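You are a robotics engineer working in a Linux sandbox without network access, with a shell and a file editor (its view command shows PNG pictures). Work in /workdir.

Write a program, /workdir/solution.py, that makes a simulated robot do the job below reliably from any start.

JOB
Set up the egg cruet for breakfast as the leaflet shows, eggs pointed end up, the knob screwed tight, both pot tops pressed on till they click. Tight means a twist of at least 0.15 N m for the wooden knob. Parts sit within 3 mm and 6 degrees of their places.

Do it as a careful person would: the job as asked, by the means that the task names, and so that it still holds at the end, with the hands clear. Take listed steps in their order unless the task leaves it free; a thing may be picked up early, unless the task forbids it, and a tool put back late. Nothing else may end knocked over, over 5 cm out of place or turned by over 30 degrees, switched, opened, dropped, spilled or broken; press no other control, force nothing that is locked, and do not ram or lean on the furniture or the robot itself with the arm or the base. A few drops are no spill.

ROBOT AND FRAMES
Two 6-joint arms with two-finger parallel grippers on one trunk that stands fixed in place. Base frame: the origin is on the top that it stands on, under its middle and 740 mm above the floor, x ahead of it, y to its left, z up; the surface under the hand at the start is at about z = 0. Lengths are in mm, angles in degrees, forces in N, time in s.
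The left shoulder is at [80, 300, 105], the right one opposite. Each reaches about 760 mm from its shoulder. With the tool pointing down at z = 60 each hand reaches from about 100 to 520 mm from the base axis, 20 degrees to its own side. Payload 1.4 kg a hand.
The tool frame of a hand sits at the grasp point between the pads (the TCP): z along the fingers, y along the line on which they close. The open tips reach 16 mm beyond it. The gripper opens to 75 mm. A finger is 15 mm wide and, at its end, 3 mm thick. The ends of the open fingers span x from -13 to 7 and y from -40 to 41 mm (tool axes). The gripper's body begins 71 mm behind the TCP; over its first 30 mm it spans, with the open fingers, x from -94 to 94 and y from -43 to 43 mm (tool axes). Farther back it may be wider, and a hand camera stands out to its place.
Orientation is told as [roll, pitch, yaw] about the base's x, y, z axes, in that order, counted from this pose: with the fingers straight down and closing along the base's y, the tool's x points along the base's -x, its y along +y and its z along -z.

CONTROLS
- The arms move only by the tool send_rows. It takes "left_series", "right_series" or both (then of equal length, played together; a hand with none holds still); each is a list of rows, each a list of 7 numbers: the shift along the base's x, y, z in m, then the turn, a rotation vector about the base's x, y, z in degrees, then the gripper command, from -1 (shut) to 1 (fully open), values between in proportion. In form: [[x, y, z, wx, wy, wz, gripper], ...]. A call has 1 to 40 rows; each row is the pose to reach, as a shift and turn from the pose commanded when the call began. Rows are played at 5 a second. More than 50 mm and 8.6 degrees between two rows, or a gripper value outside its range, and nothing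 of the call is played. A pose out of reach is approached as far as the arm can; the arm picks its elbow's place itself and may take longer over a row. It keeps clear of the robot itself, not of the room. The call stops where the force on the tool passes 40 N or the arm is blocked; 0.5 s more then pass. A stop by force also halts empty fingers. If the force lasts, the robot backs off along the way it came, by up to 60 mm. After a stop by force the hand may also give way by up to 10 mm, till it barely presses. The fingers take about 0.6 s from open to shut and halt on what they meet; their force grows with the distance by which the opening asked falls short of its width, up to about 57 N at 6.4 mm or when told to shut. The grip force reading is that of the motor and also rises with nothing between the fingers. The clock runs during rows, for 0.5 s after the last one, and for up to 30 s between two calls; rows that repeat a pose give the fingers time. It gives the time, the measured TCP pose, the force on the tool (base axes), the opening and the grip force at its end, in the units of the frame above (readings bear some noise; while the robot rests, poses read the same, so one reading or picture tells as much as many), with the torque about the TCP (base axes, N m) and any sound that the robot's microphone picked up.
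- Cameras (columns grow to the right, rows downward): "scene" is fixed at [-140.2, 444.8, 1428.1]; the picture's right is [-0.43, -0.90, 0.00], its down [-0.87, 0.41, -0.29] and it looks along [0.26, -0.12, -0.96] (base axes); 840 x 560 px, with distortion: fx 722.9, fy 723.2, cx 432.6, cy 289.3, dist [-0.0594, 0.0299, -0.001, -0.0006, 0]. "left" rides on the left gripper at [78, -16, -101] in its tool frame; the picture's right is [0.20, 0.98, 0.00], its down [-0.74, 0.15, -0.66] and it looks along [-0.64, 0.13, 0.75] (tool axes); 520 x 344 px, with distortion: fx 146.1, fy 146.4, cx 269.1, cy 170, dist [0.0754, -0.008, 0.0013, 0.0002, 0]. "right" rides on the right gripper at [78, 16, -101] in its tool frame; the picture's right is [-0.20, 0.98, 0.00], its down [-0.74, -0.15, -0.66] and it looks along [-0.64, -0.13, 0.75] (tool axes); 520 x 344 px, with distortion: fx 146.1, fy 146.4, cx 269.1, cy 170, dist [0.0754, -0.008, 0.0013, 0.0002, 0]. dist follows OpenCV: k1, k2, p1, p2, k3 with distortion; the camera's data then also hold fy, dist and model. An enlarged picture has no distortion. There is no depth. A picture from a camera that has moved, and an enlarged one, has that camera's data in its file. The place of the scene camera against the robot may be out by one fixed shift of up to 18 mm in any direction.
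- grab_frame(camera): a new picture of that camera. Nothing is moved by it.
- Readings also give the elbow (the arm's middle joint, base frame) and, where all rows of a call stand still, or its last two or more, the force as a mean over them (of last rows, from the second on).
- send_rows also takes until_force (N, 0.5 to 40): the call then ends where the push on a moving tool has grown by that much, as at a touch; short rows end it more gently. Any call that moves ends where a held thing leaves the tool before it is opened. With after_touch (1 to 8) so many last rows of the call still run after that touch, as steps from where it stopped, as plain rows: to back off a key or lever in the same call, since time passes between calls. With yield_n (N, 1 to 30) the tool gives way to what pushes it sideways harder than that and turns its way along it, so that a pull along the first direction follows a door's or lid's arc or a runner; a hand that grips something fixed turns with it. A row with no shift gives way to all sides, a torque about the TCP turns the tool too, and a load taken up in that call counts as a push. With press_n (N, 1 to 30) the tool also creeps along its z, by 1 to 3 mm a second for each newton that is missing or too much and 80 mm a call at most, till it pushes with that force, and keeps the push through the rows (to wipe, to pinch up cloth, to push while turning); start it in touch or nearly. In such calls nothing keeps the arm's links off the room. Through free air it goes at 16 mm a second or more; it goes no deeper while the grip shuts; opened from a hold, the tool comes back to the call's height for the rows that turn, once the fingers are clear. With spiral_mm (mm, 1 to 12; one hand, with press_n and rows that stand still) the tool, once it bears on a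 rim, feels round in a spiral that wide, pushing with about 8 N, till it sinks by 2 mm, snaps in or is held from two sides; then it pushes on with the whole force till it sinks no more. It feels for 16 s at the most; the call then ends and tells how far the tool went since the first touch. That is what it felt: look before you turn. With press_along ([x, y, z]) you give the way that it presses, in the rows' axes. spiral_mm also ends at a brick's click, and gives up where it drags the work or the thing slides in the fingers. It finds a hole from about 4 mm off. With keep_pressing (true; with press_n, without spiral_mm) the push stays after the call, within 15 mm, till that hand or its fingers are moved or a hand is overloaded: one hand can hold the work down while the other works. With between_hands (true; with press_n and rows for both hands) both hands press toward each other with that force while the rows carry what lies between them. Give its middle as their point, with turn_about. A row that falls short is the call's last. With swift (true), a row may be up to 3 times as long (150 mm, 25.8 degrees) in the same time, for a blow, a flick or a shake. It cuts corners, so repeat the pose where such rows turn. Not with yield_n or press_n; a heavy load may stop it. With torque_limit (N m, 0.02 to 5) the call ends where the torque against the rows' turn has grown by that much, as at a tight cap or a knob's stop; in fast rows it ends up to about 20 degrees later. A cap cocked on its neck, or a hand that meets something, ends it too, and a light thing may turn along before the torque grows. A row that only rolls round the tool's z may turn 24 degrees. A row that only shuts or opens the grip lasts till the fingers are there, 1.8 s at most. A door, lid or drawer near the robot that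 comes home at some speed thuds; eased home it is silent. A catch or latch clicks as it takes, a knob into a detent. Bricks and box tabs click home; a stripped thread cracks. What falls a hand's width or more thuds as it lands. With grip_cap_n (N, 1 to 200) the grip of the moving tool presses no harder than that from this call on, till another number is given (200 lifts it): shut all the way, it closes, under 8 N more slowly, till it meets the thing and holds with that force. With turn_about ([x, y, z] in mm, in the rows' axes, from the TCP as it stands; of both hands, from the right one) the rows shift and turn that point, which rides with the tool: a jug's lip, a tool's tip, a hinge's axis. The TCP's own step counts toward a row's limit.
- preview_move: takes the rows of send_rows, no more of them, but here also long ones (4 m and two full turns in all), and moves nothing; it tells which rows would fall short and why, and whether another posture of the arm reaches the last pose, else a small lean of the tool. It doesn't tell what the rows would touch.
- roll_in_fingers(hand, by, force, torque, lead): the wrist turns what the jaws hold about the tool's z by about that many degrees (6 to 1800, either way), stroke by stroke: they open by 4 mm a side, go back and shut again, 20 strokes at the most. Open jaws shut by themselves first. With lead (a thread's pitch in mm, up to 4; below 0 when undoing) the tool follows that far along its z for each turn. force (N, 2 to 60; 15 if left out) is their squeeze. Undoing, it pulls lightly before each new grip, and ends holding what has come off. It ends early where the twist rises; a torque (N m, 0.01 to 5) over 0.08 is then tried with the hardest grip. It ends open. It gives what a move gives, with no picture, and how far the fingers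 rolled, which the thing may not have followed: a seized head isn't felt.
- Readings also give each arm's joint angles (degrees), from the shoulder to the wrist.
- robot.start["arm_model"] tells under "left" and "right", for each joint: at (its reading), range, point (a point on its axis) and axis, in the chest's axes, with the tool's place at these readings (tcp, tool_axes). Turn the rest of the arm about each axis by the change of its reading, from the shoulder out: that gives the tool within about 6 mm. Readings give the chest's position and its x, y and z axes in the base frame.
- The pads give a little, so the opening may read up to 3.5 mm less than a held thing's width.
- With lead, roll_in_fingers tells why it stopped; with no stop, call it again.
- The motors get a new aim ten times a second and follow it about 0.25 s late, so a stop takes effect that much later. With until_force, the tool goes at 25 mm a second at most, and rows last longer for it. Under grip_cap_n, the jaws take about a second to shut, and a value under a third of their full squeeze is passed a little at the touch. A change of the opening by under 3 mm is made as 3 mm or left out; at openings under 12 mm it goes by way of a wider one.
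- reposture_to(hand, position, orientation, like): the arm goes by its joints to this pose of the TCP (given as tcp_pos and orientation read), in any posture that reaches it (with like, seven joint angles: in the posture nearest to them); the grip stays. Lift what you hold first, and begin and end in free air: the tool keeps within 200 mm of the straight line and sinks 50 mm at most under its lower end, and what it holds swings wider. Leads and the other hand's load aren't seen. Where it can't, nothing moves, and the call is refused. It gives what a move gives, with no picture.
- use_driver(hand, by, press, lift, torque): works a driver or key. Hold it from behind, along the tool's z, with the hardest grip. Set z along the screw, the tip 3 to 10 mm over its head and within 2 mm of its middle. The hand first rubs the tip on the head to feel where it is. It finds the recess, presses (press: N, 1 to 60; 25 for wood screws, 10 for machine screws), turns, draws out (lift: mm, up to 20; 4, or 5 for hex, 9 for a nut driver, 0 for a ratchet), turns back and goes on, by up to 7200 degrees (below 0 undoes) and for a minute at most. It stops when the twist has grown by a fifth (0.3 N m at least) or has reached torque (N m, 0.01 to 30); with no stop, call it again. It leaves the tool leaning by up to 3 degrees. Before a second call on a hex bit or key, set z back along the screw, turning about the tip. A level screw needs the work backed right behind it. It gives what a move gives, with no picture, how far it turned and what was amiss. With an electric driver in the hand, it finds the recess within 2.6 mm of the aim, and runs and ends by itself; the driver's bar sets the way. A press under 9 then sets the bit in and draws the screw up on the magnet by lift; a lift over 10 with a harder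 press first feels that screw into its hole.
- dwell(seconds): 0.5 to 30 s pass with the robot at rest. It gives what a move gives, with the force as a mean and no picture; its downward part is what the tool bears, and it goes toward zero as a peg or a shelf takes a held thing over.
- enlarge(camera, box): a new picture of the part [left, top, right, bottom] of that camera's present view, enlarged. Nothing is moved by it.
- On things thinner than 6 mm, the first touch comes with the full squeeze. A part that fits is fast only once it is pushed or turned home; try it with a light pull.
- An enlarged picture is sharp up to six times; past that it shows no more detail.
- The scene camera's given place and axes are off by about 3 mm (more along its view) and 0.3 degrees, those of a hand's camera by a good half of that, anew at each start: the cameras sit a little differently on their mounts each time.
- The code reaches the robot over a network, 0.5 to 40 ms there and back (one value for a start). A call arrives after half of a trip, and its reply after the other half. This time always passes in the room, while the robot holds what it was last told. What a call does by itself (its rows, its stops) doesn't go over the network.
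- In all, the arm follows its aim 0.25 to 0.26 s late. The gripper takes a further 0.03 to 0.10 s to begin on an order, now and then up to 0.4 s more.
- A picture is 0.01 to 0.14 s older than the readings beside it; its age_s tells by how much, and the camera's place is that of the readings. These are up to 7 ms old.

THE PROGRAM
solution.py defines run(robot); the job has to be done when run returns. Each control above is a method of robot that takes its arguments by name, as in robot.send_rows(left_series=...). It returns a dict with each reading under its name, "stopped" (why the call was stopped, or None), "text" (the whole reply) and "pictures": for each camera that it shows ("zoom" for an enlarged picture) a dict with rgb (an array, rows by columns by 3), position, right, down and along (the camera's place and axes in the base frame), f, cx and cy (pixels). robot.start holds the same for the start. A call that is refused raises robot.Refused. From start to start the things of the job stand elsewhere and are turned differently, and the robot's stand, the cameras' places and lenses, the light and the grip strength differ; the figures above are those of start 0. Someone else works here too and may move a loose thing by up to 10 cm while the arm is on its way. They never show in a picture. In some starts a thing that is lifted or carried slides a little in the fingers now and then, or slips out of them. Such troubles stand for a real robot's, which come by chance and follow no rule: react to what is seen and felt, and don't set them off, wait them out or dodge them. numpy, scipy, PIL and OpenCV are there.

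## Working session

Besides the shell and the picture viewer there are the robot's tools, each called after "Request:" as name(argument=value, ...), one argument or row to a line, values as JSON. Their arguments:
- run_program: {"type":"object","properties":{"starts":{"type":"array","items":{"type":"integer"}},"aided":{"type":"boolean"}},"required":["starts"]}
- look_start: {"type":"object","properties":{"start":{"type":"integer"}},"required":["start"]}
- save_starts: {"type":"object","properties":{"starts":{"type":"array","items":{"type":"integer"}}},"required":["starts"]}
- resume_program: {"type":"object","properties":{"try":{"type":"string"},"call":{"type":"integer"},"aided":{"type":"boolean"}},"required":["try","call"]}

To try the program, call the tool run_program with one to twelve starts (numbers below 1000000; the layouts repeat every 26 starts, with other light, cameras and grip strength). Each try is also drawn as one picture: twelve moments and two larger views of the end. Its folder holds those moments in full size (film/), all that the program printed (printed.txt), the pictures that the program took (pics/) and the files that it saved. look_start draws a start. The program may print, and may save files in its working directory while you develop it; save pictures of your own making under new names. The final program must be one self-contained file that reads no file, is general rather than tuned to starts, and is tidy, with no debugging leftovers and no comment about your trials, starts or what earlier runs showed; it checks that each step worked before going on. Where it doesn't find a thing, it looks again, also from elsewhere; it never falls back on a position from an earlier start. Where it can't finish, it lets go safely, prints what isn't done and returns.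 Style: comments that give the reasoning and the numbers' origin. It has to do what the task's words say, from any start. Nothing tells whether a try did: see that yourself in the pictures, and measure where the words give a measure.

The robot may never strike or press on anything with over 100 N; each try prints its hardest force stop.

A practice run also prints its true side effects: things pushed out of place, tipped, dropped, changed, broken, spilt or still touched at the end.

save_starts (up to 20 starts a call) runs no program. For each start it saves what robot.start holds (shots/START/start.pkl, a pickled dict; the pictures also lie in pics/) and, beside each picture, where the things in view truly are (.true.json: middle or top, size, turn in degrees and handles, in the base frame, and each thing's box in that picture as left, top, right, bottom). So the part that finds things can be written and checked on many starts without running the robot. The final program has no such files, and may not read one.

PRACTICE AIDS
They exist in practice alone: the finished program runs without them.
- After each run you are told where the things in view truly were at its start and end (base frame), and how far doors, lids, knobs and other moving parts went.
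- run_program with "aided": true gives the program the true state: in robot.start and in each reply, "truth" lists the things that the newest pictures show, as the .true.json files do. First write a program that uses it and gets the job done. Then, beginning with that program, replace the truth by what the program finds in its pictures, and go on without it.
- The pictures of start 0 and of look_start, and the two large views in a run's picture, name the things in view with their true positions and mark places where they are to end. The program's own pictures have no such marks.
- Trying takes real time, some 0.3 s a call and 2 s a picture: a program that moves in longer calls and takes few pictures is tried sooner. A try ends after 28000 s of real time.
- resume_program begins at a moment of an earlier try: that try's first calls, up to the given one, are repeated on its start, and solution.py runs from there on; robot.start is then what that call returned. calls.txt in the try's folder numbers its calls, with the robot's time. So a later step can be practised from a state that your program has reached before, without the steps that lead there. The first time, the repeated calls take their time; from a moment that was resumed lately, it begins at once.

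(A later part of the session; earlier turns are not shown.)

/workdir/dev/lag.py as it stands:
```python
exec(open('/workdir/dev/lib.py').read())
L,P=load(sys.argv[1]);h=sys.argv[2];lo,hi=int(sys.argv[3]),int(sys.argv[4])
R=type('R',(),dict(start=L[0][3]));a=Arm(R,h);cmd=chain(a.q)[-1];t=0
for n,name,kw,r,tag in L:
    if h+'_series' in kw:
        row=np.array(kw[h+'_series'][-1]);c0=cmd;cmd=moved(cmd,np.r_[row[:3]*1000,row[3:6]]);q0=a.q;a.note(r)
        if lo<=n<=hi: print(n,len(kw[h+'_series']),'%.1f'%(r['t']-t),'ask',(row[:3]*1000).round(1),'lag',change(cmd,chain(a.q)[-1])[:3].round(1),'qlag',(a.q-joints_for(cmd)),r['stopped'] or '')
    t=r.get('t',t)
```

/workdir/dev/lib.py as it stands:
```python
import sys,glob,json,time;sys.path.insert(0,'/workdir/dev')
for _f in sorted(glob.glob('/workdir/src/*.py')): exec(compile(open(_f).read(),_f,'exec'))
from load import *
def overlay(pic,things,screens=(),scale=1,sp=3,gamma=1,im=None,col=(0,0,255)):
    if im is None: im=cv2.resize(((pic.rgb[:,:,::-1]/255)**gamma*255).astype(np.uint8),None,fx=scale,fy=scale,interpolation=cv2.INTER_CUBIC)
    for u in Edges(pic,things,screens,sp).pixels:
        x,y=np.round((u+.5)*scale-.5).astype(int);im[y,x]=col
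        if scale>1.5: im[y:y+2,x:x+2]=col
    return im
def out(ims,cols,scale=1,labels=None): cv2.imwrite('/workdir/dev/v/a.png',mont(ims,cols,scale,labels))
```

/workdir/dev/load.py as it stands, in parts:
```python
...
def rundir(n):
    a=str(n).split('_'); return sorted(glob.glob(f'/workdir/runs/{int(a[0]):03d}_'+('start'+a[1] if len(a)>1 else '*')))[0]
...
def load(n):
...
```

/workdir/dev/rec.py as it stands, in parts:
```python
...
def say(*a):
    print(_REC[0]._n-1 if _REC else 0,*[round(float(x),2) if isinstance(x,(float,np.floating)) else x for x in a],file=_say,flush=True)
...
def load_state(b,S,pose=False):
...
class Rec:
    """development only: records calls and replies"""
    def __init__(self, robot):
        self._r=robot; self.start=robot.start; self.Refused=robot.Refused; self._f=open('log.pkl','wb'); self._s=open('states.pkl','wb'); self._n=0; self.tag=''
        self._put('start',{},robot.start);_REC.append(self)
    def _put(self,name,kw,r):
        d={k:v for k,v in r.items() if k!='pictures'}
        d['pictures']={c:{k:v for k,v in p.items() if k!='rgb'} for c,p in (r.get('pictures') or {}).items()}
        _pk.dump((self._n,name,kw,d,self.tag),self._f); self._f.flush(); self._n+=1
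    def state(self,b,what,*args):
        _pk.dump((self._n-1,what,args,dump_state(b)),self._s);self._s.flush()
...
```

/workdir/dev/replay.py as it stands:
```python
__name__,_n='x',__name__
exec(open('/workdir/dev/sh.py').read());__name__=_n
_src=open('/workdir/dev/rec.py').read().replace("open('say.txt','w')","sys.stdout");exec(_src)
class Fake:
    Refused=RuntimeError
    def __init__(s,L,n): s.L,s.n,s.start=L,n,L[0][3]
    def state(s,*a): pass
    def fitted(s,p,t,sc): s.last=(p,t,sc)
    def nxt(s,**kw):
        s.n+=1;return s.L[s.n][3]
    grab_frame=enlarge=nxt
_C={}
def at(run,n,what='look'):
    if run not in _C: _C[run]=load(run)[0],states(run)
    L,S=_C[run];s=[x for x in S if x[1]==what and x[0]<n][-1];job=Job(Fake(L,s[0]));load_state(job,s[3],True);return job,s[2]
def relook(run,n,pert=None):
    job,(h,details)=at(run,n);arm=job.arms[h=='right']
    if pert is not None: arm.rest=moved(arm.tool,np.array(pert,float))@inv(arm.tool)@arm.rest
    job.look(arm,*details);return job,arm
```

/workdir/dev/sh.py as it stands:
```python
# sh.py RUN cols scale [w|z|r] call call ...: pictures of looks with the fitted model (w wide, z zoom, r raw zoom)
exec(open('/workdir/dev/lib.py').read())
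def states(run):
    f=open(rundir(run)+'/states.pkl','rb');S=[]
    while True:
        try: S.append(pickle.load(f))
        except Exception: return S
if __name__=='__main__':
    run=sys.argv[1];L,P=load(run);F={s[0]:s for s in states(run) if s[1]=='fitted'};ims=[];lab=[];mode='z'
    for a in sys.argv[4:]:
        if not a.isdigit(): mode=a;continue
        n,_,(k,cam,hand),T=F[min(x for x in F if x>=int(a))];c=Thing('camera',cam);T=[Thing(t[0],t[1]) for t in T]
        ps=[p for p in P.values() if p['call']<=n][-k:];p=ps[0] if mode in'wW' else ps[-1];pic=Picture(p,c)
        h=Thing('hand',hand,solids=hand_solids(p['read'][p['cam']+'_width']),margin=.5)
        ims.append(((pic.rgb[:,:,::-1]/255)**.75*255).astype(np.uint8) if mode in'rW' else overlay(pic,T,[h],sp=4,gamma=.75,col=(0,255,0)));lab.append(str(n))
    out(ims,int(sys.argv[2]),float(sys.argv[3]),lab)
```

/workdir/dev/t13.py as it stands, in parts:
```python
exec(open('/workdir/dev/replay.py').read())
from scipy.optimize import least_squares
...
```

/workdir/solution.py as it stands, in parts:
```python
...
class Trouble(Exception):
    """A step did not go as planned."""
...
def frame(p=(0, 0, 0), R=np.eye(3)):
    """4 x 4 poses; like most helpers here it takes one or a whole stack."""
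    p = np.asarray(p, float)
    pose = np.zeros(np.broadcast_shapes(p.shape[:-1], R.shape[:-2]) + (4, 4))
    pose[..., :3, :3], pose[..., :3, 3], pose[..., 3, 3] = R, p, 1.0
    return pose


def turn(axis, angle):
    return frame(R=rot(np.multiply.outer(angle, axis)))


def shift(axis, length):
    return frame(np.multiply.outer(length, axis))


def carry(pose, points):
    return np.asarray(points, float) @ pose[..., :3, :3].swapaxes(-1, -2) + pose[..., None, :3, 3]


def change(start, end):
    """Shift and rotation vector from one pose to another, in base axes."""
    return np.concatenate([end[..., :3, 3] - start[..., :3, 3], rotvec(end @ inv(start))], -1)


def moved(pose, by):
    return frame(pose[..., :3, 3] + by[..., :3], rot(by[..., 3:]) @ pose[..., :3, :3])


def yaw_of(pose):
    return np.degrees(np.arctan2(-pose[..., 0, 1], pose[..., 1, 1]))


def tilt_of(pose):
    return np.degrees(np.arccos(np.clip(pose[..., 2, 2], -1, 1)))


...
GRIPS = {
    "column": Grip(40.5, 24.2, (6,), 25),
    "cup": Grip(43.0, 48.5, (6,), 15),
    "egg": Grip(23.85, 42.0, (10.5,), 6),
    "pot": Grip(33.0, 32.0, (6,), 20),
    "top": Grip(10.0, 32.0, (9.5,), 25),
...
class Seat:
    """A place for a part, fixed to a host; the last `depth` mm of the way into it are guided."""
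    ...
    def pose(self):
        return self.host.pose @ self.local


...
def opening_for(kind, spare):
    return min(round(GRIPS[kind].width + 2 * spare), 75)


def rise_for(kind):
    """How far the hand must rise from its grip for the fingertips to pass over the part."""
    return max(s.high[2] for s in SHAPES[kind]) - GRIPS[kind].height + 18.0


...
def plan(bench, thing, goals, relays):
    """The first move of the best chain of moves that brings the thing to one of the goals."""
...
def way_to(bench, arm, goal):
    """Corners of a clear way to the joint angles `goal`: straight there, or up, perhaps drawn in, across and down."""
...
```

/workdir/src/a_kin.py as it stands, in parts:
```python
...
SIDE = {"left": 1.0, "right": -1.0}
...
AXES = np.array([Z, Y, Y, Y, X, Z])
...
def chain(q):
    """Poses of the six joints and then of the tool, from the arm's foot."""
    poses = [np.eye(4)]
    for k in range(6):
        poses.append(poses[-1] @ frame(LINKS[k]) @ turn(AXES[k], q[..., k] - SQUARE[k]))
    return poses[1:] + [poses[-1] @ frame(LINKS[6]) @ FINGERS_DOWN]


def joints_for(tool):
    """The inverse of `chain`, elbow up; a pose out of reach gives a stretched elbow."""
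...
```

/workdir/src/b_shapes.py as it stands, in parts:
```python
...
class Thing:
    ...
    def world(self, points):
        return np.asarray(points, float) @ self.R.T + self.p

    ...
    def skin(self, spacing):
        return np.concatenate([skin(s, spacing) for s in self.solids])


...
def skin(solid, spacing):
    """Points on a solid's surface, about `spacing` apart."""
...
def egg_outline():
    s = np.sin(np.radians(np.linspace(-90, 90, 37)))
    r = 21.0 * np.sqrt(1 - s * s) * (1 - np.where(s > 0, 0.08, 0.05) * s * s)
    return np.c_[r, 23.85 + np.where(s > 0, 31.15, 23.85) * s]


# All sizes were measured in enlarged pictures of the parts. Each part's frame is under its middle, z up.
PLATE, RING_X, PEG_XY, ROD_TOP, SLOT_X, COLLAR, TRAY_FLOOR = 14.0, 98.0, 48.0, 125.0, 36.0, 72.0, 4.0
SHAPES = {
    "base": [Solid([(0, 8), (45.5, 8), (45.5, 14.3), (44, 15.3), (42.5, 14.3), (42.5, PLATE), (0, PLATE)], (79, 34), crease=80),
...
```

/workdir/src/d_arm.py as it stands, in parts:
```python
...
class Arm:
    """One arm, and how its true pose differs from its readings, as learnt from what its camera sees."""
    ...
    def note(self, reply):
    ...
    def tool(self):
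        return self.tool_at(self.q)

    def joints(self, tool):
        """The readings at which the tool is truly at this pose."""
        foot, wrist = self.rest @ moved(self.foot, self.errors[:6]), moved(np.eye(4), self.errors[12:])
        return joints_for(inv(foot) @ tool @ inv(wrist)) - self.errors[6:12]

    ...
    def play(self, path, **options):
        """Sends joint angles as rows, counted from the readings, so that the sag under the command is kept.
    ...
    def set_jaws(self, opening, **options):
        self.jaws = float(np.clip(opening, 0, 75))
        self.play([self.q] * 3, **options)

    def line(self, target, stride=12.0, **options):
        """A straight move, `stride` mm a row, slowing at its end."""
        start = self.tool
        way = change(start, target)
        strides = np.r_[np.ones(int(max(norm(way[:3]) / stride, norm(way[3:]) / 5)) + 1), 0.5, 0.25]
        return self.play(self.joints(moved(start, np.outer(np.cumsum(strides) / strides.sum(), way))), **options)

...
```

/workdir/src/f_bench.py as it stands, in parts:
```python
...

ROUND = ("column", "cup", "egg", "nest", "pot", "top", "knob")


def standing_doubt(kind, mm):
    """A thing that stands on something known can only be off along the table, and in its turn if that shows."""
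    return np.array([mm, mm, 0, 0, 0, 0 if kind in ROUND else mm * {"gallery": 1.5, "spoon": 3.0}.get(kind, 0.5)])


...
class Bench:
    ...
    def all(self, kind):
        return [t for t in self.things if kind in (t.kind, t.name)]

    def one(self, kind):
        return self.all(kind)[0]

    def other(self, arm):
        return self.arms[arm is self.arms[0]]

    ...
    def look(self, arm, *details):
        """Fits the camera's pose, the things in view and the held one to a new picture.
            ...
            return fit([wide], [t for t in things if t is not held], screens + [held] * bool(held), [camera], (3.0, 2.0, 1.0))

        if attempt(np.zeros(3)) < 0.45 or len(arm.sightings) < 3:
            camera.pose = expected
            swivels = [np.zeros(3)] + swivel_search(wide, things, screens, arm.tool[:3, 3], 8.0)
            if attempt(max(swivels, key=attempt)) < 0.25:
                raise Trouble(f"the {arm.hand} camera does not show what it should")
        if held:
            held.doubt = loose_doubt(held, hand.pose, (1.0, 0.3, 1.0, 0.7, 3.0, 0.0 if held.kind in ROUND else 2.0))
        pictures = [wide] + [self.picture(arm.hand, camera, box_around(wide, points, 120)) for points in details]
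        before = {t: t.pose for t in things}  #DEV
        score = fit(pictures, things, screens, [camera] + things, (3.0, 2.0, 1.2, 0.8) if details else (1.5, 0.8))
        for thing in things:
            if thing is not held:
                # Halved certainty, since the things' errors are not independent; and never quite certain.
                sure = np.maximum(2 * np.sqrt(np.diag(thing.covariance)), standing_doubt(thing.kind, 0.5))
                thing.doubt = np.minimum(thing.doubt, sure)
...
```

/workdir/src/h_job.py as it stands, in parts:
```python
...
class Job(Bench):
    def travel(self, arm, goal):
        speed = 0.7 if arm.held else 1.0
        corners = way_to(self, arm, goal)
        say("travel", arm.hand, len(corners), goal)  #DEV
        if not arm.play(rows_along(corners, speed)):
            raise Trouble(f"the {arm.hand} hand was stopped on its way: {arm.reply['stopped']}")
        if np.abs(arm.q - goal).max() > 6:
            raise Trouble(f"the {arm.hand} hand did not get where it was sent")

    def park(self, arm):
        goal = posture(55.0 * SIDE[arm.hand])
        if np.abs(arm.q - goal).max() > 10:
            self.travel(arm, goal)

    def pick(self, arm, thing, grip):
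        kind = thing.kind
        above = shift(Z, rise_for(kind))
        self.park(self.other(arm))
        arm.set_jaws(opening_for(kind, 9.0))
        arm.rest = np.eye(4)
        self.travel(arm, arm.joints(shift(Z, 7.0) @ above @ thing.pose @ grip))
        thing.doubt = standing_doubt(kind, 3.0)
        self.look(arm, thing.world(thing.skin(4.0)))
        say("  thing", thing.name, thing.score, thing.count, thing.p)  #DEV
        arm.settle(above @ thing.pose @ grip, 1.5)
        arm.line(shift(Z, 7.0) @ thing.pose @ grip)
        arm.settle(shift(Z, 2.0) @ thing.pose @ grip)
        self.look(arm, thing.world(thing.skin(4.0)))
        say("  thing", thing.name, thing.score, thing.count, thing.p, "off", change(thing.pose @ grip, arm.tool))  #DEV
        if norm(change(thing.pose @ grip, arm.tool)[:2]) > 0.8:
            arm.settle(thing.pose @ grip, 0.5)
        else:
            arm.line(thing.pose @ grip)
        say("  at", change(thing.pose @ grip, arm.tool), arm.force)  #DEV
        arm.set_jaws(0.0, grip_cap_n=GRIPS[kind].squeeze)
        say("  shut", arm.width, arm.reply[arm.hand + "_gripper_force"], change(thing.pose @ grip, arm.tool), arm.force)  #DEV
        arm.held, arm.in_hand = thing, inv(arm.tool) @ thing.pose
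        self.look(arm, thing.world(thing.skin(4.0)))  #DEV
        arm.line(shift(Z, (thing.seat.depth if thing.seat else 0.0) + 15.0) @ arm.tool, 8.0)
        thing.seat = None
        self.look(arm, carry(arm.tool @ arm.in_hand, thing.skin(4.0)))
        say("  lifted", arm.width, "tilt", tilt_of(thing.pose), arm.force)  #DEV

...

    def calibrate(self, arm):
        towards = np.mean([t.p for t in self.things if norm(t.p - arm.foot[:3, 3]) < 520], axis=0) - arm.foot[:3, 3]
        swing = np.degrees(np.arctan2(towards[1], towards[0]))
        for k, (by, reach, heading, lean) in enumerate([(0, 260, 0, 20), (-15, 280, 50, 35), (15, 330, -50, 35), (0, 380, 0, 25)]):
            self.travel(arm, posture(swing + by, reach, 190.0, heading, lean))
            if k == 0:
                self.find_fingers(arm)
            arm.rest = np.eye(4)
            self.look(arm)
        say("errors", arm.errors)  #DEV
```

```bash
cd /workdir && python - <<'E'
p='/workdir/src/b_shapes.py';s=open(p).read()
a=s.index("    s = np.sin(np.radians(np.linspace(-90, 90, 37)))");b=s.index("\n\n# All sizes")
s=s[:a]+'''    s = np.sin(np.radians(np.linspace(-90, 90, 37)))
    return np.c_[20.68 * np.sqrt(1 - s * s) * (1 - 0.11 * s), 27.5 * (1 + s)]
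'''+s[b:]
open(p,'w').write(s)
p='/workdir/src/d_arm.py';s=open(p).read()
a=s.index("    def line(")
s=s[:a]+'''    def line(self, target, stride=10.0, **options):
        """A straight move, `stride` mm a row, slowing at its end. A small correction lands best as one row."""
        start = self.tool
        way = change(start, target)
        rows = max(norm(way[:3]) / stride, norm(way[3:]) / 5)
        strides = np.r_[np.ones(int(rows) + 1), [0.5, 0.25] * int(norm(way[:3]) > 4)]
        return self.play(self.joints(moved(start, np.outer(np.cumsum(strides) / strides.sum(), way))), **options)

    def rise(self, by, stride=10.0, **options):
        return self.line(shift(Z, by) @ self.tool, stride, **options)


'''
s=s.replace("self.play([self.q] * 3, **options)","self.play([self.q] * 2, **options)")
open(p,'w').write(s)
p='/workdir/src/f_bench.py';s=open(p).read()
s=s.replace("(1.0, 0.3, 1.0, 0.7, 3.0, 0.0 if held.kind in ROUND else 2.0))","(1.0, 0.3, 1.0) + LOOSENESS.get(held.kind, (0.7, 3.0, 0.0)))")
s=s.replace('''"top", "knob")
''','''"top", "knob")
# By how many degrees a part may turn in the fingers between two looks, about the tool's axes. An egg's turn hardly shows.
LOOSENESS = {"egg": (0.1, 0.1, 0.0), "gallery": (0.7, 3.0, 2.0), "spoon": (3.0, 3.0, 2.0)}
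''',1)
open(p,'w').write(s)
p='/workdir/src/h_job.py';s=open(p).read()
a=s.index("    def pick(");b=s.index("    def calibrate")
s=s[:a]+'''    def steer(self, arm, target, detail, within):
        """Looks and corrects till the held part, or else the tool, is at target().

        The joints stick and the gears have play, so each correction lands only within half a millimetre or so.
        """
        for attempt in range(9):
            self.look(arm, detail())
            offset = arm.in_hand if arm.held else np.eye(4)
            miss = change(target(), arm.tool @ offset)
            say("  steer", miss)  #DEV
            if max(norm(miss[:2]), abs(miss[2]) / 3, norm(miss[3:]) / 2) < within + 0.06 * attempt:
                return
            arm.line(target() @ inv(offset))

    def pick(self, arm, thing, grip):
        kind = thing.kind

        def detail():
            return carry(arm.tool @ arm.in_hand if arm.held else thing.pose, thing.skin(4.0))

        self.park(self.other(arm))
        arm.jaws = opening_for(kind, 9.0)
        self.travel(arm, arm.joints(shift(Z, rise_for(kind) + 5.0) @ thing.pose @ grip))
        thing.doubt = standing_doubt(kind, 3.0)
        self.steer(arm, lambda: shift(Z, rise_for(kind) + 5.0) @ thing.pose @ grip, detail, 3.5)
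        arm.line(shift(Z, 1.0) @ thing.pose @ grip)
        self.steer(arm, lambda: shift(Z, 0.5) @ thing.pose @ grip, detail, 0.5 if kind == "egg" else 0.8)
        say("  thing", thing.name, thing.score, thing.count, thing.p)  #DEV
        arm.set_jaws(0.0, grip_cap_n=GRIPS[kind].squeeze)
        say("  shut", arm.width, arm.reply[arm.hand + "_gripper_force"], change(thing.pose @ grip, arm.tool), arm.force)  #DEV
        arm.held, arm.in_hand = thing, inv(arm.tool) @ thing.pose
        arm.rise((thing.seat.depth if thing.seat else 0.0) + 15.0, 8.0)
        thing.seat = None
        self.look(arm, detail())
        say("  lifted", arm.width, "tilt", tilt_of(thing.pose), arm.force)  #DEV

    def hover(self, arm, seat, grip):
        """Brings the held part just over its seat. Returns the pose that it is to have there."""
        thing = arm.held
        spin = yaw_of(grip @ arm.in_hand) if thing.kind in ROUND else 90.0 * round(yaw_of(grip @ arm.in_hand) / 90.0)
        points = thing.skin(4.0)

        def goal(height):
            return shift(Z, height) @ seat.pose @ turn(Z, spin)

        def detail():
            return np.r_[carry(arm.tool @ arm.in_hand, points), carry(goal(max(seat.depth - 20, -5)), points[points[:, 2] < 12])]

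        self.travel(arm, arm.joints(goal(seat.depth + 15.0) @ inv(arm.in_hand)))
        self.steer(arm, lambda: goal(seat.depth + 15.0), detail, 5.0)
        arm.line(goal(seat.depth + 5.0) @ inv(arm.in_hand))
        self.steer(arm, lambda: goal(seat.depth + 3.5), detail, 0.45)
        return goal(0.0)

    def sink(self, arm, goal, depth):
        def height():
            return (arm.tool @ arm.in_hand)[2, 3] - goal[2, 3]

        asked = height()
        for stop in (depth - 6.0, -1.5, -3.5, -5.5):
            arm.rise(stop - asked, 4.0)
            asked = stop
            say("  sink", stop, change(goal, arm.tool @ arm.in_hand), arm.force, arm.reply["stopped"], arm.reply.get("sound"))  #DEV
            if height() < 0.3 or height() > stop + 5.0:
                break
        return height() < 2.5

    def release(self, arm, seat, goal):
        thing = arm.held
        arm.set_jaws(opening_for(thing.kind, 6.0))
        arm.held, thing.seat, thing.pose = None, seat, goal
        arm.rise(rise_for(thing.kind), 8.0)
        thing.doubt = np.array([1.5, 1.5, 1.5, 2, 2, 0 if thing.kind in ROUND else 3])
        self.look(arm, thing.world(thing.skin(4.0)))
        say("  placed", thing.name, thing.score, change(goal, thing.pose))  #DEV
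        thing.pose = frame(np.r_[thing.p[:2], goal[2, 3]], goal[:3, :3])
        thing.doubt = standing_doubt(thing.kind, 1.0)

    def bring(self, things, seats, finish=None):
        move = min((plan(self, t, seats, lambda relief: []) for t in things), key=lambda m: m.cost)
        self.robot.state(self, "bring", move.thing.name)  #DEV
        say("MOVE", move.thing.name, move.arm.hand, move.cost, "to", move.seat.pose[:3, 3])  #DEV
        if not np.isfinite(move.cost):
            raise Trouble("no grip")
        self.pick(move.arm, move.thing, move.grip)
        goal = self.hover(move.arm, move.seat, move.grip_there)
        self.robot.state(self, "bring", "hovering")  #DEV
        if not (finish or self.sink)(move.arm, goal, move.seat.depth):
            raise Trouble("not in")
        self.release(move.arm, move.seat, goal)
        return move.thing

'''+s[b:]
s=s.replace('''        corners = way_to(self, arm, goal)
''','''        corners = way_to(self, arm, goal)
''').replace('''        if np.abs(arm.q - goal).max() > 6:''','''        arm.rest = np.eye(4)
        if np.abs(arm.q - goal).max() > 6:''').replace("            arm.rest = np.eye(4)\n            self.look(arm)","            self.look(arm)")
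open(p,'w').write(s)
E
cat > dev/build.py <<'E'
# build.py final | build.py main.py [RUN CALL]
import sys,glob,re,pickle,base64,zlib
sys.path.insert(0,'/workdir/dev')
src=''.join(open(f).read().rstrip('\n')+'\n\n\n' for f in sorted(glob.glob('/workdir/src/*.py')))
if sys.argv[1]=='final':
    src=''.join(l for l in src.splitlines(True) if '#DEV' not in l).rstrip('\n')+'\n'
else:
    src+=open('/workdir/dev/rec.py').read()+'\nSTATE=None\n'
    if len(sys.argv)>2:
        from load import rundir
        f=open(rundir(sys.argv[2])+'/states.pkl','rb');S=[]
        while True:
            try: S.append(pickle.load(f))
            except Exception: break
        s=[x for x in S if x[1] in('bring','look') and x[0]<=int(sys.argv[3])][-1];print('state at',s[0],s[1])
        src+='STATE=_pk.loads(_zl.decompress(_b64.b64decode(%r)))\n'%base64.b64encode(zlib.compress(pickle.dumps(s[3])))
    src+=''.join(open('/workdir/dev/'+f).read()+'\n' for f in sys.argv[1].split(','))
open('/workdir/solution.py','w').write(src);compile(src,'s','exec');print(len(src.splitlines()),'lines')
E
cat > dev/e9.py <<'E'
def odd(r): return {k:v for k,v in r.items() if not k.startswith(('left','right','chest')) and k not in('text','t','truth','pictures') and v}
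def run(robot):
    robot=Rec(robot);job=Job(robot);load_state(job,STATE);base=job.one('base')
    def press(arm,goal,depth):
        n=0
        for k in range(12):
            arm.rise(-3.0);n+=1;say('  press',change(goal,arm.tool@arm.in_hand),arm.force,odd(arm.reply))
            if 'click' in arm.reply['text'] or arm.force[2]>30: break
        job.look(arm,arm.held.world(arm.held.skin(4.)));say('  pressed',change(goal,arm.held.pose))
        arm.rise(max(0,3*n-depth-5));say('  eased',change(goal,arm.tool@arm.in_hand),arm.force)
        return True
    try:
        job.bring(job.all('silver'),[Seat(job.one('salt'),shift(Z,46.),8.)],press)
        job.bring(job.all('gold'),[Seat(job.one('pepper'),shift(Z,46.),8.)],press)
        for c in sorted(job.all('cup'),key=lambda c:-norm(c.p-job.arms[0].foot[:3,3])): job.bring([e for e in job.all('egg') if e.seat.host.kind=='nest'],[Seat(c,shift(Z,30.5),14.5)])
        job.bring(job.all('gallery'),[Seat(base,shift(Z,96.),29.)])
        job.bring(job.all('knob'),[Seat(base,shift(Z,113.),12.)],lambda *a:False)
    except Trouble as e: say('TROUBLE',e);print(e)
E
python dev/build.py e9.py 13 309; sed -n 305,312p runs/013_start16/calls.txt | cut -c1-120
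```

```text
state at 309 bring
1118 lines
305 451.7 s send_rows
306 453.0 s send_rows
307 454.9 s send_rows
308 455.0 s grab_frame
309 455.1 s enlarge
310 460.4 s send_rows
311 461.2 s send_rows
312 462.3 s send_rows
```

Request:
resume_program(
  try="013_start16",
  call=309,
  aided=true,
)

```text
start 16: the program crashed; ended at 455 s after 0 calls; force stops 0; side effects: none; picture: runs/016_start16/film.png
truly, at the start (base frame, mm): cruet base middle [332.0, 21.0, 63.0], turned -87.0 degrees; column middle [433.0, 232.0, 45.0], turned -87.0 degrees; teal egg cup middle [234.0, 405.0, 27.0], turned 40.0 degrees; boiled egg middle [329.0, 396.0, 32.0], turned -87.0 degrees; teal egg cup middle [238.0, 321.0, 27.0], turned 4.0 degrees; boiled egg middle [334.0, 311.0, 32.0], turned -87.0 degrees; teal egg cup middle [244.0, 221.0, 27.0], turned -87.0 degrees; boiled egg middle [424.0, 401.0, 32.0], turned -87.0 degrees; teal egg cup middle [338.0, 226.0, 27.0], turned -87.0 degrees; boiled egg middle [428.0, 317.0, 32.0], turned -87.0 degrees; salt pot middle [350.0, -298.0, 31.0], turned -90.0 degrees; pepper pot middle [350.0, -364.0, 31.0], turned -90.0 degrees; spoon gallery middle [335.0, -205.0, 13.0], turned -78.0 degrees; egg spoon middle [440.0, -198.0, 61.0], turned -90.0 degrees; egg spoon middle [440.0, -248.0, 61.0], turned -90.0 degrees; egg spoon middle [440.0, -298.0, 61.0], turned -90.0 degrees
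truly, at the end (base frame, mm): cruet base middle [332.0, 21.0, 63.0], turned -87.0 degrees; column middle [332.0, 20.0, 55.0], turned -131.0 degrees; teal egg cup middle [377.0, 72.0, 37.0], turned -17.0 degrees; boiled egg middle [329.0, 396.0, 32.0], turned -87.0 degrees; teal egg cup middle [282.0, 65.0, 37.0], turned -8.0 degrees; boiled egg middle [334.0, 311.0, 32.0], turned -87.0 degrees; teal egg cup middle [287.0, -30.0, 37.0], turned -129.0 degrees; boiled egg middle [424.0, 401.0, 32.0], turned -87.0 degrees; teal egg cup middle [383.0, -25.0, 37.0], turned -114.0 degrees; boiled egg middle [428.0, 317.0, 32.0], turned -87.0 degrees; salt pot middle [327.0, 119.0, 41.0], turned -27.0 degrees; pepper pot middle [338.0, -76.0, 41.0], turned -27.0 degrees; spoon gallery middle [335.0, -205.0, 13.0], turned -78.0 degrees; egg spoon middle [440.0, -198.0, 61.0], turned -90.0 degrees; egg spoon middle [440.0, -298.0, 61.0], turned -90.0 degrees; egg spoon middle [440.0, -348.0, 61.0], turned -90.0 degrees
Traceback (most recent call last):
  File "solution.py", line 1102, in run
    robot=Rec(robot);job=Job(robot);load_state(job,STATE);base=job.one('base')
                         ~~~^^^^^^^
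  File "solution.py", line 720, in __init__
    self.arms = [Arm(robot, hand) for hand in SIDE]
                 ~~~^^^^^^^^^^^^^
  File "solution.py", line 576, in __init__
    self.mount = inv(self.foot @ chain(self.q)[-1]) @ camera_pose(robot.start["pictures"][hand])
                                                                  ~~~~~~~~~~~~~~~~~~~~~~~^^^^^^
KeyError: 'left'
```

```bash
cd /workdir; ls runs | tail -1; cat runs/016*/say.txt | grep -v -e travel -e 'low \[\]' -e ' held' -e steer | cut -c1-130 | head -120
```

```text
016_start16
```

```bash
cd /workdir && python - <<'E'
p='/workdir/dev/rec.py';s=open(p).read()
s=s.replace('''_REC.append(self)
''','''_REC.append(self)
        if STATE:
            P={c:self.grab_frame(camera=c) for c in('scene','left','right')};self.start=dict(self.dwell(seconds=.5),pictures={c:r['pictures'][c] for c,r in P.items()})
''')
open(p,'w').write(s)
p='/workdir/dev/replay.py';s=open(p).read()
s=s.replace("s.L,s.n,s.start=L,n,L[0][3]","s.L,s.n,s.start=L,n,(L[0][3] if len(L[0][3]['pictures'])==3 else dict(L[4][3],pictures={c:L[k+1][3]['pictures'][c] for k,c in enumerate(('scene','left','right'))}))")
open(p,'w').write(s)
E
python dev/build.py e9.py 13 309
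```

```text
state at 309 bring
1120 lines
```

Request:
resume_program(
  try="013_start16",
  call=309,
  aided=true,
)

```text
start 16: the program ran to its end; ended at 741 s after 349 calls; force stops 0; side effects: ec knob is still touched; picture: runs/017_start16/film.png
truly, at the start (base frame, mm): cruet base middle [332.0, 21.0, 63.0], turned -87.0 degrees; column middle [433.0, 232.0, 45.0], turned -87.0 degrees; teal egg cup middle [234.0, 405.0, 27.0], turned 40.0 degrees; boiled egg middle [329.0, 396.0, 32.0], turned -87.0 degrees; teal egg cup middle [238.0, 321.0, 27.0], turned 4.0 degrees; boiled egg middle [334.0, 311.0, 32.0], turned -87.0 degrees; teal egg cup middle [244.0, 221.0, 27.0], turned -87.0 degrees; boiled egg middle [424.0, 401.0, 32.0], turned -87.0 degrees; teal egg cup middle [338.0, 226.0, 27.0], turned -87.0 degrees; boiled egg middle [428.0, 317.0, 32.0], turned -87.0 degrees; salt pot middle [350.0, -298.0, 31.0], turned -90.0 degrees; pepper pot middle [350.0, -364.0, 31.0], turned -90.0 degrees; spoon gallery middle [335.0, -205.0, 13.0], turned -78.0 degrees; egg spoon middle [440.0, -198.0, 61.0], turned -90.0 degrees; egg spoon middle [440.0, -248.0, 61.0], turned -90.0 degrees; egg spoon middle [440.0, -298.0, 61.0], turned -90.0 degrees
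truly, at the end (base frame, mm): cruet base middle [332.0, 21.0, 63.0], turned -87.0 degrees; column middle [332.0, 20.0, 55.0], turned -131.0 degrees; teal egg cup middle [377.0, 71.0, 37.0], turned -17.0 degrees; boiled egg middle [281.0, 65.0, 67.0], turned -144.0 degrees; teal egg cup middle [282.0, 65.0, 37.0], turned -8.0 degrees; boiled egg middle [287.0, -31.0, 67.0], turned -144.0 degrees; teal egg cup middle [287.0, -30.0, 37.0], turned -129.0 degrees; boiled egg middle [383.0, -26.0, 67.0], turned -145.0 degrees; teal egg cup middle [383.0, -25.0, 37.0], turned -114.0 degrees; boiled egg middle [378.0, 71.0, 67.0], turned -129.0 degrees; salt pot middle [327.0, 119.0, 41.0], turned -28.0 degrees; pepper pot middle [337.0, -77.0, 41.0], turned -27.0 degrees; spoon gallery middle [332.0, 21.0, 105.0], turned 3.0 degrees; egg spoon middle [440.0, -198.0, 61.0], turned -90.0 degrees; egg spoon middle [440.0, -248.0, 61.0], turned -90.0 degrees; egg spoon middle [440.0, -298.0, 61.0], turned -90.0 degrees
not in
```

```bash
cd /workdir; ls runs | tail -1; cat runs/017*/say.txt | grep -v -e travel -e 'low \[\]' -e ' held' -e steer | cut -c1-130 | head -120
```

```text
017_start16
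4 MOVE silver right 1.62 to [326.84 118.7   60.  ]
11   thing silver 0.82 150.0 [ 244.46 -363.93    4.  ]
12   shut 31.1 22.9 [-0.27 -0.59 -0.01  0.02  0.07 -0.18] [-0.4  0.3  0.8]
15   lifted 31.1 tilt 0.55 [ 1.   0.8 -2.5]
38   press [-0.57  1.59 10.35 -0.31  0.22 -0.07] [ 0.5 -0.5  1.6] {}
39   press [-0.37  0.31  6.19 -0.43  0.41 -0.13] [-0.3  0.2 -0.3] {}
40   press [-0.14  0.39  4.91 -0.48  0.33 -0.17] [0.1 0.5 1.2] {}
41   press [-0.21  1.22  1.63 -0.4   0.28 -0.07] [1.6 3.3 2.3] {}
42   press [ 0.01  1.34  1.26 -0.32  0.22 -0.07] [1.3 3.1 3.6] {}
43   press [-0.54  1.34  1.06  0.02  0.01 -0.07] [2.8 2.9 4.8] {}
44   press [-0.12  1.26  0.89  0.11 -0.05 -0.07] [3.  4.5 6.2] {}
45   press [-0.39  1.61  0.74  0.28 -0.15 -0.06] [3.5 5.9 6.1] {}
46   press [ 1.18  1.04  0.44  0.53 -0.32 -0.16] [-2.9 -1.7  5.7] {}
47   press [ 0.    1.95  0.21  0.78 -0.48 -0.06] [ 3.4  4.2 10.4] {}
48   press [ 0.52  1.96  0.04  0.86 -0.53 -0.06] [0.6 1.9 8.4] {}
49   press [ 0.75  2.51  0.1   1.03 -0.64 -0.05] [1.3 2.6 9.3] {}
51   pressed [ 0.7   1.94  1.07  2.03 -1.57 -0.23]
52   eased [-0.29  0.64  2.52  0.94 -0.88 -0.24] [-3.7 -4.3 -2.7]
56   placed silver 0.76 [-0.16  0.64  1.2   0.29 -0.22 -0.  ]
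56 MOVE gold right 1.14 to [337.1  -76.84  60.  ]
63   thing gold 0.76 152.0 [ 245.06 -298.83    4.  ]
64   shut 30.4 25.3 [-0.07  1.48  0.2   0.32 -0.37 -0.1 ] [-1.4 -0.3  1.4]
67   lifted 30.4 tilt 1.17 [ 0.1  0.6 -3.2]
83   press [ 1.3   0.34  9.53 -0.38 -0.19  0.01] [-3.9 -2.5 -2. ] {}
84   press [ 0.5   0.57  7.01 -0.31 -0.13  0.03] [-0.8 -0.9  1.5] {}
85   press [ 0.4  -0.15  4.89 -0.24 -0.06 -0.04] [1.4 1.7 2.6] {}
86   press [ 0.65 -0.14  1.11 -0.17 -0.13 -0.04] [0.6 0.5 2.1] {}
87   press [ 0.65  0.07  0.91 -0.17 -0.13 -0.04] [1.6 0.2 3.9] {}
88   press [ 0.85  0.07  0.72 -0.17 -0.13 -0.04] [2.1 1.8 5.1] {}
89   press [ 0.87  0.19  0.64 -0.1  -0.2  -0.04] [2.6 2.8 7.2] {}
90   press [ 0.89  0.19  0.44  0.24 -0.57 -0.03] [0.7 1.9 7.6] {}
91   press [ 0.88  0.24  0.33  0.38 -0.85 -0.06] [0.5 1.3 9.1] {}
92   press [ 0.76  0.46 -0.89  0.45 -0.78 -0.03] [ 1.   0.3 10.2] {'heard': 'snap'}
93   press [ 0.68  0.69 -0.97  0.52 -0.86 -0.03] [ 0.9  0.8 12.8] {}
94   press [ 0.9   0.59 -0.96  0.87 -1.22 -0.02] [ 2.   0.9 13.2] {}
96   pressed [ 0.    0.16  0.18 -0.33  0.3  -0.06]
97   eased [-0.82  0.16  1.39 -1.02  1.3  -0.01] [2.  0.6 0.7]
101   placed gold 0.8 [-0.83 -1.06  0.04 -0.8   0.52  0.  ]
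101 MOVE egg left 0.1 to [382.8  -24.81  44.5 ]
118   thing egg 0.78 220.0 [423.76 401.89   4.  ]
119   shut 40.3 5.8 [-0.16  1.37  3.67  0.31 -0.57  0.42] [0.6 0.4 0.1]
122   lifted 40.3 tilt 0.87 [ 0.6 -0.2 -1.1]
158   sink 8.5 [ 1.06 -0.32 10.54 -0.22 -0.23 -0.12] [ 3.4 -3.   1.5] None None
159   sink -1.5 [ 0.23 -1.9   0.13 -0.28 -0.3  -0.33] [-0.6  0.6 -1. ] None None
163   placed egg 0.8 [ 0.37 -0.91 -4.96  0.14 -0.55 -0.1 ]
163 MOVE egg left 0.0 to [286.3  -29.68  44.5 ]
181   thing egg 0.76 219.0 [333.25 311.6    4.  ]
182   shut 41.0 8.5 [ 0.65 -0.19  1.06 -0.06 -0.08  0.32] [-1.3  0.1 -0.1]
185   lifted 41.0 tilt 0.77 [-1.  -0.6 -0.8]
205   sink 8.5 [ 0.93 -1.84 12.25 -0.19 -0.15 -0.01] [ 1.6 -1.6  0.7] None None
206   sink -1.5 [ 0.32 -1.62  2.34 -0.14 -0.22  0.01] [ 3.3 -1.1  1.4] None None
207   sink -3.5 [ 0.49 -1.12  0.96 -0.19 -0.15 -0.01] [ 1.1 -1.1 -0.1] None None
208   sink -5.5 [ 0.06 -0.81 -1.96 -0.11 -0.09 -0.01] [ 1.3 -0.8  0.2] None None
212 look left 0.66 cam [ 0.46  0.26 -0.23 -0.07 -0.13 -0.  ] low ['egg0.33']
212   placed egg 0.74 [ 0.36 -0.96 -4.89 -0.11 -0.09 -0.04]
212 MOVE egg left 0.0 to [376.91  71.95  44.5 ]
224   thing egg 0.81 219.0 [428.28 316.92   4.  ]
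225   shut 41.0 7.7 [-0.06  0.5  -0.22  0.14 -0.05  0.21] [ 0.9 -0.1  0.3]
228   lifted 41.0 tilt 0.93 [-4.   0.1 -2.7]
231 look left 0.67 cam [ 0.23  0.87  0.22  0.01 -0.03  0.16] low ['egg0.25', 'egg0.24']
234 look left 0.68 cam [ 0.01 -0.38 -0.11 -0.01  0.02 -0.14] low ['egg0.25']
237 look left 0.68 cam [-0.07  0.38 -0.06 -0.07 -0.06  0.11] low ['egg0.21']
238   sink 8.5 [-0.01  0.6   6.52 -0.06  0.   -0.03] [ 4.3 -1.6  1.7] None None
239   sink -1.5 [ 1.25 -0.71 -0.61 -0.26 -0.22 -0.03] [-0.8  0.  -0.7] None None
243   placed egg 0.77 [ 1.13 -1.02 -4.37 -0.77 -1.67 -0.03]
243 MOVE egg left 0.0 to [281.19  65.45  44.5 ]
264   thing egg 0.71 220.0 [328.84 396.21   4.  ]
265   shut 40.4 7.4 [ 0.39 -0.07 -0.87 -0.03  0.02 -0.12] [0.7 0.2 1. ]
268   lifted 40.4 tilt 0.73 [-0.6 -0.1 -2. ]
272 look left 0.66 cam [-0.73 -0.37  0.41 -0.16  0.04 -0.27] low ['egg0.24']
275 look left 0.66 cam [ 0.18  0.23 -0.24  0.03 -0.03 -0.01] low ['egg0.21']
276   sink 8.5 [-0.33 -1.    9.47  0.   -0.23 -0.07] [ 0.6 -0.5 -0.2] None None
277   sink -1.5 [-0.18 -0.77 -0.31  0.   -0.23 -0.07] [ 0.1 -0.7  0.5] None None
281   placed egg 0.76 [-0.13 -0.46 -5.01  0.15 -0.17 -0.12]
281 MOVE gallery right 1.56 to [331.37  20.76  96.  ]
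285 look right 0.68 cam [ 0.13 -0.13  0.23  0.19  0.04 -0.08] low ['egg0.18']
288 look right 0.70 cam [-0.44  0.41 -0.13  0.01 -0.04  0.17] low ['egg0.12']
291 look right 0.69 cam [ 0.19 -0.07  0.05 -0.06  0.01 -0.02] low ['egg0.18']
291   thing gallery 0.69 1016.0 [ 334.32 -205.5     4.  ]
292   shut 20.5 30.4 [ 0.87 -0.55 -0.05  0.1  -0.26  0.3 ] [-1.  -0.2  0.3]
295 look right 0.70 cam [-0.14 -0.28 -0.36 -0.01  0.07  0.02] low ['egg0.15']
295   lifted 20.5 tilt 1.76 [-0.7  1.  -2.7]
299 look right 0.65 cam [ 1.03 -0.66 -0.05 -0.08 -0.21 -0.31] low ['egg0.15', 'egg0.30', 'egg0.26']
302 look right 0.66 cam [ 0.04  0.24 -0.23 -0.08  0.02 -0.01] low ['egg0.16', 'egg0.33']
305 look right 0.66 cam [0.2  0.35 0.17 0.07 0.07 0.13] low ['egg0.13']
306   sink 23.0 [ 0.25 -0.84 22.66  0.05 -0.07  0.22] [3.3 2.7 0.7] None None
307   sink -1.5 [ 0.5  -1.05  0.63  0.05 -0.34  0.08] [2.3 3.3 2.6] None None
308   sink -3.5 [ 0.47 -0.97  0.71  0.24 -0.53  0.1 ] [2.7 1.8 2. ] None None
309   sink -5.5 [ 0.3  -0.83  0.54  0.33 -0.63  0.16] [2.9 2.2 2.9] None None
313 look right 0.62 cam [-1.15  1.18  0.74  0.04 -0.04 -0.01] low ['egg0.15', 'silver0.33']
313   placed gallery 0.66 [ 0.08 -0.69  1.23 -0.07 -0.02 -0.07]
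313 MOVE knob right 0.27 to [331.84  22.28 113.  ]
317 look right 0.63 cam [-0.13  0.71  0.64  0.35  0.1   0.35] low ['egg0.10']
326   thing knob 0.81 178.0 [ 234.71 -213.12    4.  ]
327   shut 24.5 17.4 [ 0.47 -0.65 -0.27 -0.18  0.02 -0.22] [ 0.8 -0.6 -0.1]
330   lifted 24.5 tilt 0.45 [-0.8 -1.5 -1.6]
334 look right 0.62 cam [ 1.82 -0.27 -0.4  -0.11 -0.06 -0.27] low ['egg0.20', 'egg0.21']
337 look right 0.65 cam [ 0.52  0.15 -0.41 -0.07  0.09  0.06] low ['egg0.16']
340 look right 0.65 cam [-0.2   0.15  0.12  0.    0.02 -0.01] low ['egg0.17']
343 look right 0.65 cam [-0.06 -0.18 -0.13  0.03 -0.01  0.03] low ['egg0.17']
346 look right 0.65 cam [-0.1   0.36 -0.15 -0.04  0.03  0.09] low ['egg0.19']
349 look right 0.64 cam [ 0.02 -0.26  0.5   0.07  0.09 -0.  ] low ['egg0.16']
349 TROUBLE not in
```

```bash
cd /workdir && grep steer runs/017*/say.txt | awk '$1<182' | sed 's/  */ /g; s/steer//; s/\[ /[/' | awk '{printf "%s %s %s %s | ", $1,$2,$3,$4; if (NR%5==0) print ""}'; cat > dev/t14.py <<'E'
exec(open('/workdir/dev/lib.py').read())
def jac(q):
    P=chain(q);p=P[-1][:3,3];A=np.array([P[k][:3,:3]@AXES[k] for k in range(6)])
    return np.c_[np.cross(A,p-np.array([x[:3,3] for x in P[:6]])),A].T
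for run in ('13','17','15','14_10','11_0','11_6','11_14'):
  L,P=load(run)
  for h in SIDE:
    s=0 if run!='17' else 4
    R=type('R',(),dict(start=dict(L[s][3],pictures=load('13')[0][0][3]['pictures'])));a=Arm(R,h);cmd=chain(a.q)[-1];D=[];T=[]
    for n,name,kw,r,tag in L:
        if h+'_series' in kw:
            row=np.array(kw[h+'_series'][-1]);cmd=moved(cmd,np.r_[row[:3]*1000,row[3:6]]);a.note(r);D.append(a.q-joints_for(cmd));T.append(jac(a.q).T@np.r_[a.force,a.torque*1000]/1000)
    D=np.array(D);T=np.array(T);k=[np.polyfit(D[:,j],T[:,j],1) for j in range(6)]
    print(run,h[0],'K Nm/rad',np.degrees([x[0] for x in k]).round(0),'r',np.array([np.corrcoef(D[:,j],T[:,j])[0,1] for j in range(6)]),'T',np.percentile(T,[5,95],axis=0).round(1).T.tolist())
L,P=load('17');print([(t['name'][:6],t['tilt']) for t in L[-1][3]['truth']])
E
python dev/t14.py
```

```text
8 [0.04 -0.34 4.45 | 11 [0.16 0.02 0.38 | 19 [5.47 -1.95 -4.9 | 22 [0.03 -1.07 -2.02 | 25 [-0.26 0.28 3.81 | 
28 [-0.38 0.13 2.3 | 31 [-0.33 0.55 2.31 | 34 [-0.14 0.8 -1.3 | 37 [-0.37 0.45 -0.47 | 60 [0.78 -1.4 1.25 | 
63 [-0.18 0.77 0.41 | 70 [2.15 -0.76 4.89 | 73 [-0.81 0.22 0.76 | 76 [-0.87 0.21 -0.43 | 79 [-1.35 0.7 -0.92 | 
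82 [-0.08 -0.59 -0.85 | 106 [-1.21 1.73 0.33 | 109 [2.95 -0.88 1.3 | 112 [-0.96 -1.91 -3.02 | 115 [-1.18 -1.44 -2.96 | 
118 [-0.54 0.02 0.11 | 126 [5.49 1.92 0.8 | 129 [0.57 0.57 -2.66 | 132 [0.09 0.66 1.65 | 135 [-0.15 0.75 0.27 | 
138 [-0.19 0.71 0.26 | 141 [-0.57 0.35 0.31 | 144 [0.49 -1.85 2.12 | 147 [0.24 -1.82 2.02 | 150 [-1.84 0.38 -3.61 | 
153 [-1.3 1.35 -3.27 | 156 [0.92 -0.98 1.5 | 166 [1.22 -1.28 -1.68 | 169 [1.34 -0.58 2.37 | 172 [-1.67 0.84 -0.88 | 
175 [-1.46 0.83 -1.33 | 178 [-0.97 0.76 -1.2 | 181 [0.05 0.31 -0.26 | 13 l K Nm/rad [ 13.  14.  62. -33.  -3.  -1.] r [ 0.13  0.14  0.44 -0.26 -0.06 -0.04] T [[-0.4, 0.4], [-0.8, 0.9], [-1.6, 1.6], [-0.9, 1.0], [-0.2, 0.2], [-0.1, 0.1]]
13 r K Nm/rad [  7.  19.  77. -17.   1.   2.] r [ 0.09  0.17  0.46 -0.18  0.05  0.09] T [[-0.3, 0.4], [-0.7, 0.9], [-1.4, 1.5], [-1.0, 1.0], [-0.1, 0.2], [-0.1, 0.1]]
17 l K Nm/rad [ 14. -11.  32. -27.   6.   4.] r [ 0.16 -0.13  0.23 -0.17  0.12  0.21] T [[-0.4, 0.5], [-0.6, 1.0], [-1.3, 2.1], [-1.0, 1.3], [-0.1, 0.2], [-0.1, 0.1]]
17 r K Nm/rad [ 34.  84.  97. -21.  11.   1.] r [ 0.3   0.7   0.76 -0.38  0.26  0.08] T [[-0.5, 0.3], [-3.8, 0.9], [-3.4, 1.6], [-1.5, 1.2], [-0.2, 0.2], [-0.1, 0.1]]
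15 l K Nm/rad [ 13. -22.  65. -46.  -2.   4.] r [ 0.16 -0.18  0.36 -0.32 -0.05  0.21] T [[-0.4, 0.4], [-0.8, 1.1], [-1.9, 2.3], [-1.2, 1.5], [-0.2, 0.2], [-0.1, 0.1]]
15 r K Nm/rad [ 13. -26.  63. -57.  -4.   4.] r [ 0.16 -0.25  0.42 -0.41 -0.12  0.23] T [[-0.4, 0.4], [-0.8, 1.0], [-1.7, 2.2], [-1.2, 1.6], [-0.2, 0.2], [-0.1, 0.1]]
14_10 l K Nm/rad [  8.  22.  54. -19.  11.   0.] r [ 0.08  0.18  0.27 -0.11  0.25  0.01] T [[-0.3, 0.5], [-1.0, 1.1], [-1.7, 2.4], [-1.3, 1.7], [-0.1, 0.2], [-0.1, 0.1]]
14_10 r K Nm/rad [-1. 27.  7.  3. 11. -0.] r [-0.01  0.29  0.04  0.02  0.3  -0.01] T [[-0.3, 0.4], [-1.0, 0.8], [-1.8, 1.8], [-1.2, 1.2], [-0.1, 0.2], [-0.1, 0.1]]
11_0 l K Nm/rad [ 24.  -9.  33.   3. -23.   9.] r [ 0.49 -0.1   0.23  0.02 -0.48  0.33] T [[-0.6, 0.4], [-0.9, 0.7], [-1.9, 1.4], [-1.2, 0.8], [-0.3, 0.3], [-0.1, 0.2]]
11_0 r K Nm/rad [  8. -19.  73. -16.   7.  -3.] r [ 0.13 -0.4   0.4  -0.07  0.24 -0.23] T [[-0.3, 0.5], [-0.4, 0.3], [-1.3, 1.2], [-0.9, 0.9], [-0.2, 0.3], [-0.1, 0.1]]
11_6 l K Nm/rad [ 44. -19.  63. -43. -35.   2.] r [ 0.66 -0.18  0.28 -0.23 -0.58  0.11] T [[-0.5, 0.4], [-0.5, 0.5], [-1.8, 1.1], [-1.3, 0.5], [-0.3, 0.2], [-0.2, 0.1]]
11_6 r K Nm/rad [ 33. -60. 143.   8.   6.   4.] r [ 0.41 -0.59  0.59  0.04  0.16  0.17] T [[-0.4, 0.4], [-0.6, 0.8], [-2.2, 1.9], [-1.6, 1.3], [-0.2, 0.2], [-0.1, 0.1]]
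11_14 l K Nm/rad [ 49. -20.  35.  16. -26.  11.] r [ 0.75 -0.23  0.13  0.08 -0.79  0.41] T [[-0.3, 0.4], [-0.5, 0.3], [-1.8, 1.2], [-1.1, 1.0], [-0.2, 0.2], [-0.1, 0.1]]
11_14 r K Nm/rad [ 35. -15.  59.  -7.   6.  13.] r [ 0.42 -0.16  0.27 -0.04  0.12  0.5 ] T [[-0.4, 0.4], [-0.4, 0.5], [-1.4, 1.8], [-1.1, 1.3], [-0.2, 0.2], [-0.1, 0.1]]
[('cruet ', 0), ('column', 0), ('teal e', 0), ('boiled', 0), ('teal e', 0), ('boiled', 0), ('teal e', 0), ('boiled', 0), ('teal e', 0), ('boiled', 0), ('salt p', 0), ('pepper', 0), ('spoon ', 0), ('egg sp', 0), ('egg sp', 0), ('silver', 0)]
```

```bash
cd /workdir && for n in 32 75 117 155 196 325; do python dev/lag.py 13 left $((n-1)) $n; done | cut -d' ' -f1-3,7-; python - <<'E'
exec(open('/workdir/dev/lib.py').read())
L,P=load('17')
print({(t['name'][:6],t['tilt']) for l in L for t in l[3].get('truth',[]) or []})
L,P=load('13')
print({(t['name'][:6],t['tilt']) for l in L for t in l[3].get('truth',[]) or []})
E
```

```text
74 11 3.1 -1.8] lag [1.7 0.7 2.9] qlag [ 0.21  0.03 -0.71  0.57  0.02  0.  ] 
75 3 2.5 0.] lag [ 0.   1.2 -0.1] qlag [ 0.21  0.02  0.    0.06 -0.   -0.1 ] 
116 3 1.6 0.1 -2. ] lag [0.  1.3 2. ] qlag [ 0.46 -0.46 -0.14  0.4  -0.19 -0.25] 
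117 3 2.4 0.] lag [0.  0.8 0.9] qlag [ 0.28 -0.15 -0.11  0.25 -0.11 -0.18] 
154 11 2.7 0.1] lag [0.7 1.1 2.5] qlag [ 0.2  -0.26 -0.39  0.27 -0.03  0.  ] 
155 3 2.4 0.] lag [0.  0.9 0.4] qlag [ 0.23  0.06 -0.13  0.04 -0.03 -0.08] 
195 3 1.6 -0.2 -1.1] lag [0.6 1.1 1.3] qlag [ 0.4  -0.21 -0.19  0.12 -0.09 -0.16] 
196 3 2.3 0.] lag [0.2 0.8 0.1] qlag [ 0.24  0.21 -0.17  0.13 -0.04 -0.23] 
324 3 1.3 0.6 -2.9] lag [1.  1.6 3.3] qlag [ 0.28 -0.15 -0.55  0.44 -0.23 -0.21] 
325 3 2.4 0.] lag [0.4 1.3 0.9] qlag [ 0.25 -0.03 -0.15  0.03 -0.19 -0.09] 
{('pepper', 2), ('silver', 2), ('boiled', 14), ('salt p', 0), ('spoon ', 0), ('egg sp', 0), ('boiled', 1), ('pepper', 1), ('boiled', 16), ('silver', 1), ('column', 0), ('spoon ', 2), ('pepper', 0), ('boiled', 0), ('cruet ', 0), ('silver', 0), ('salt p', 1), ('spoon ', 1), ('teal e', 0)}
{('boiled', 8), ('pepper', 14), ('column', 1), ('salt p', 0), ('spoon ', 0), ('egg sp', 0), ('boiled', 1), ('boiled', 4), ('pepper', 1), ('boiled', 10), ('column', 0), ('salt p', 5), ('teal e', 1), ('teal e', 7), ('pepper', 0), ('boiled', 0), ('boiled', 6), ('boiled', 9), ('cruet ', 0), ('silver', 0), ('salt p', 1), ('teal e', 0)}
```

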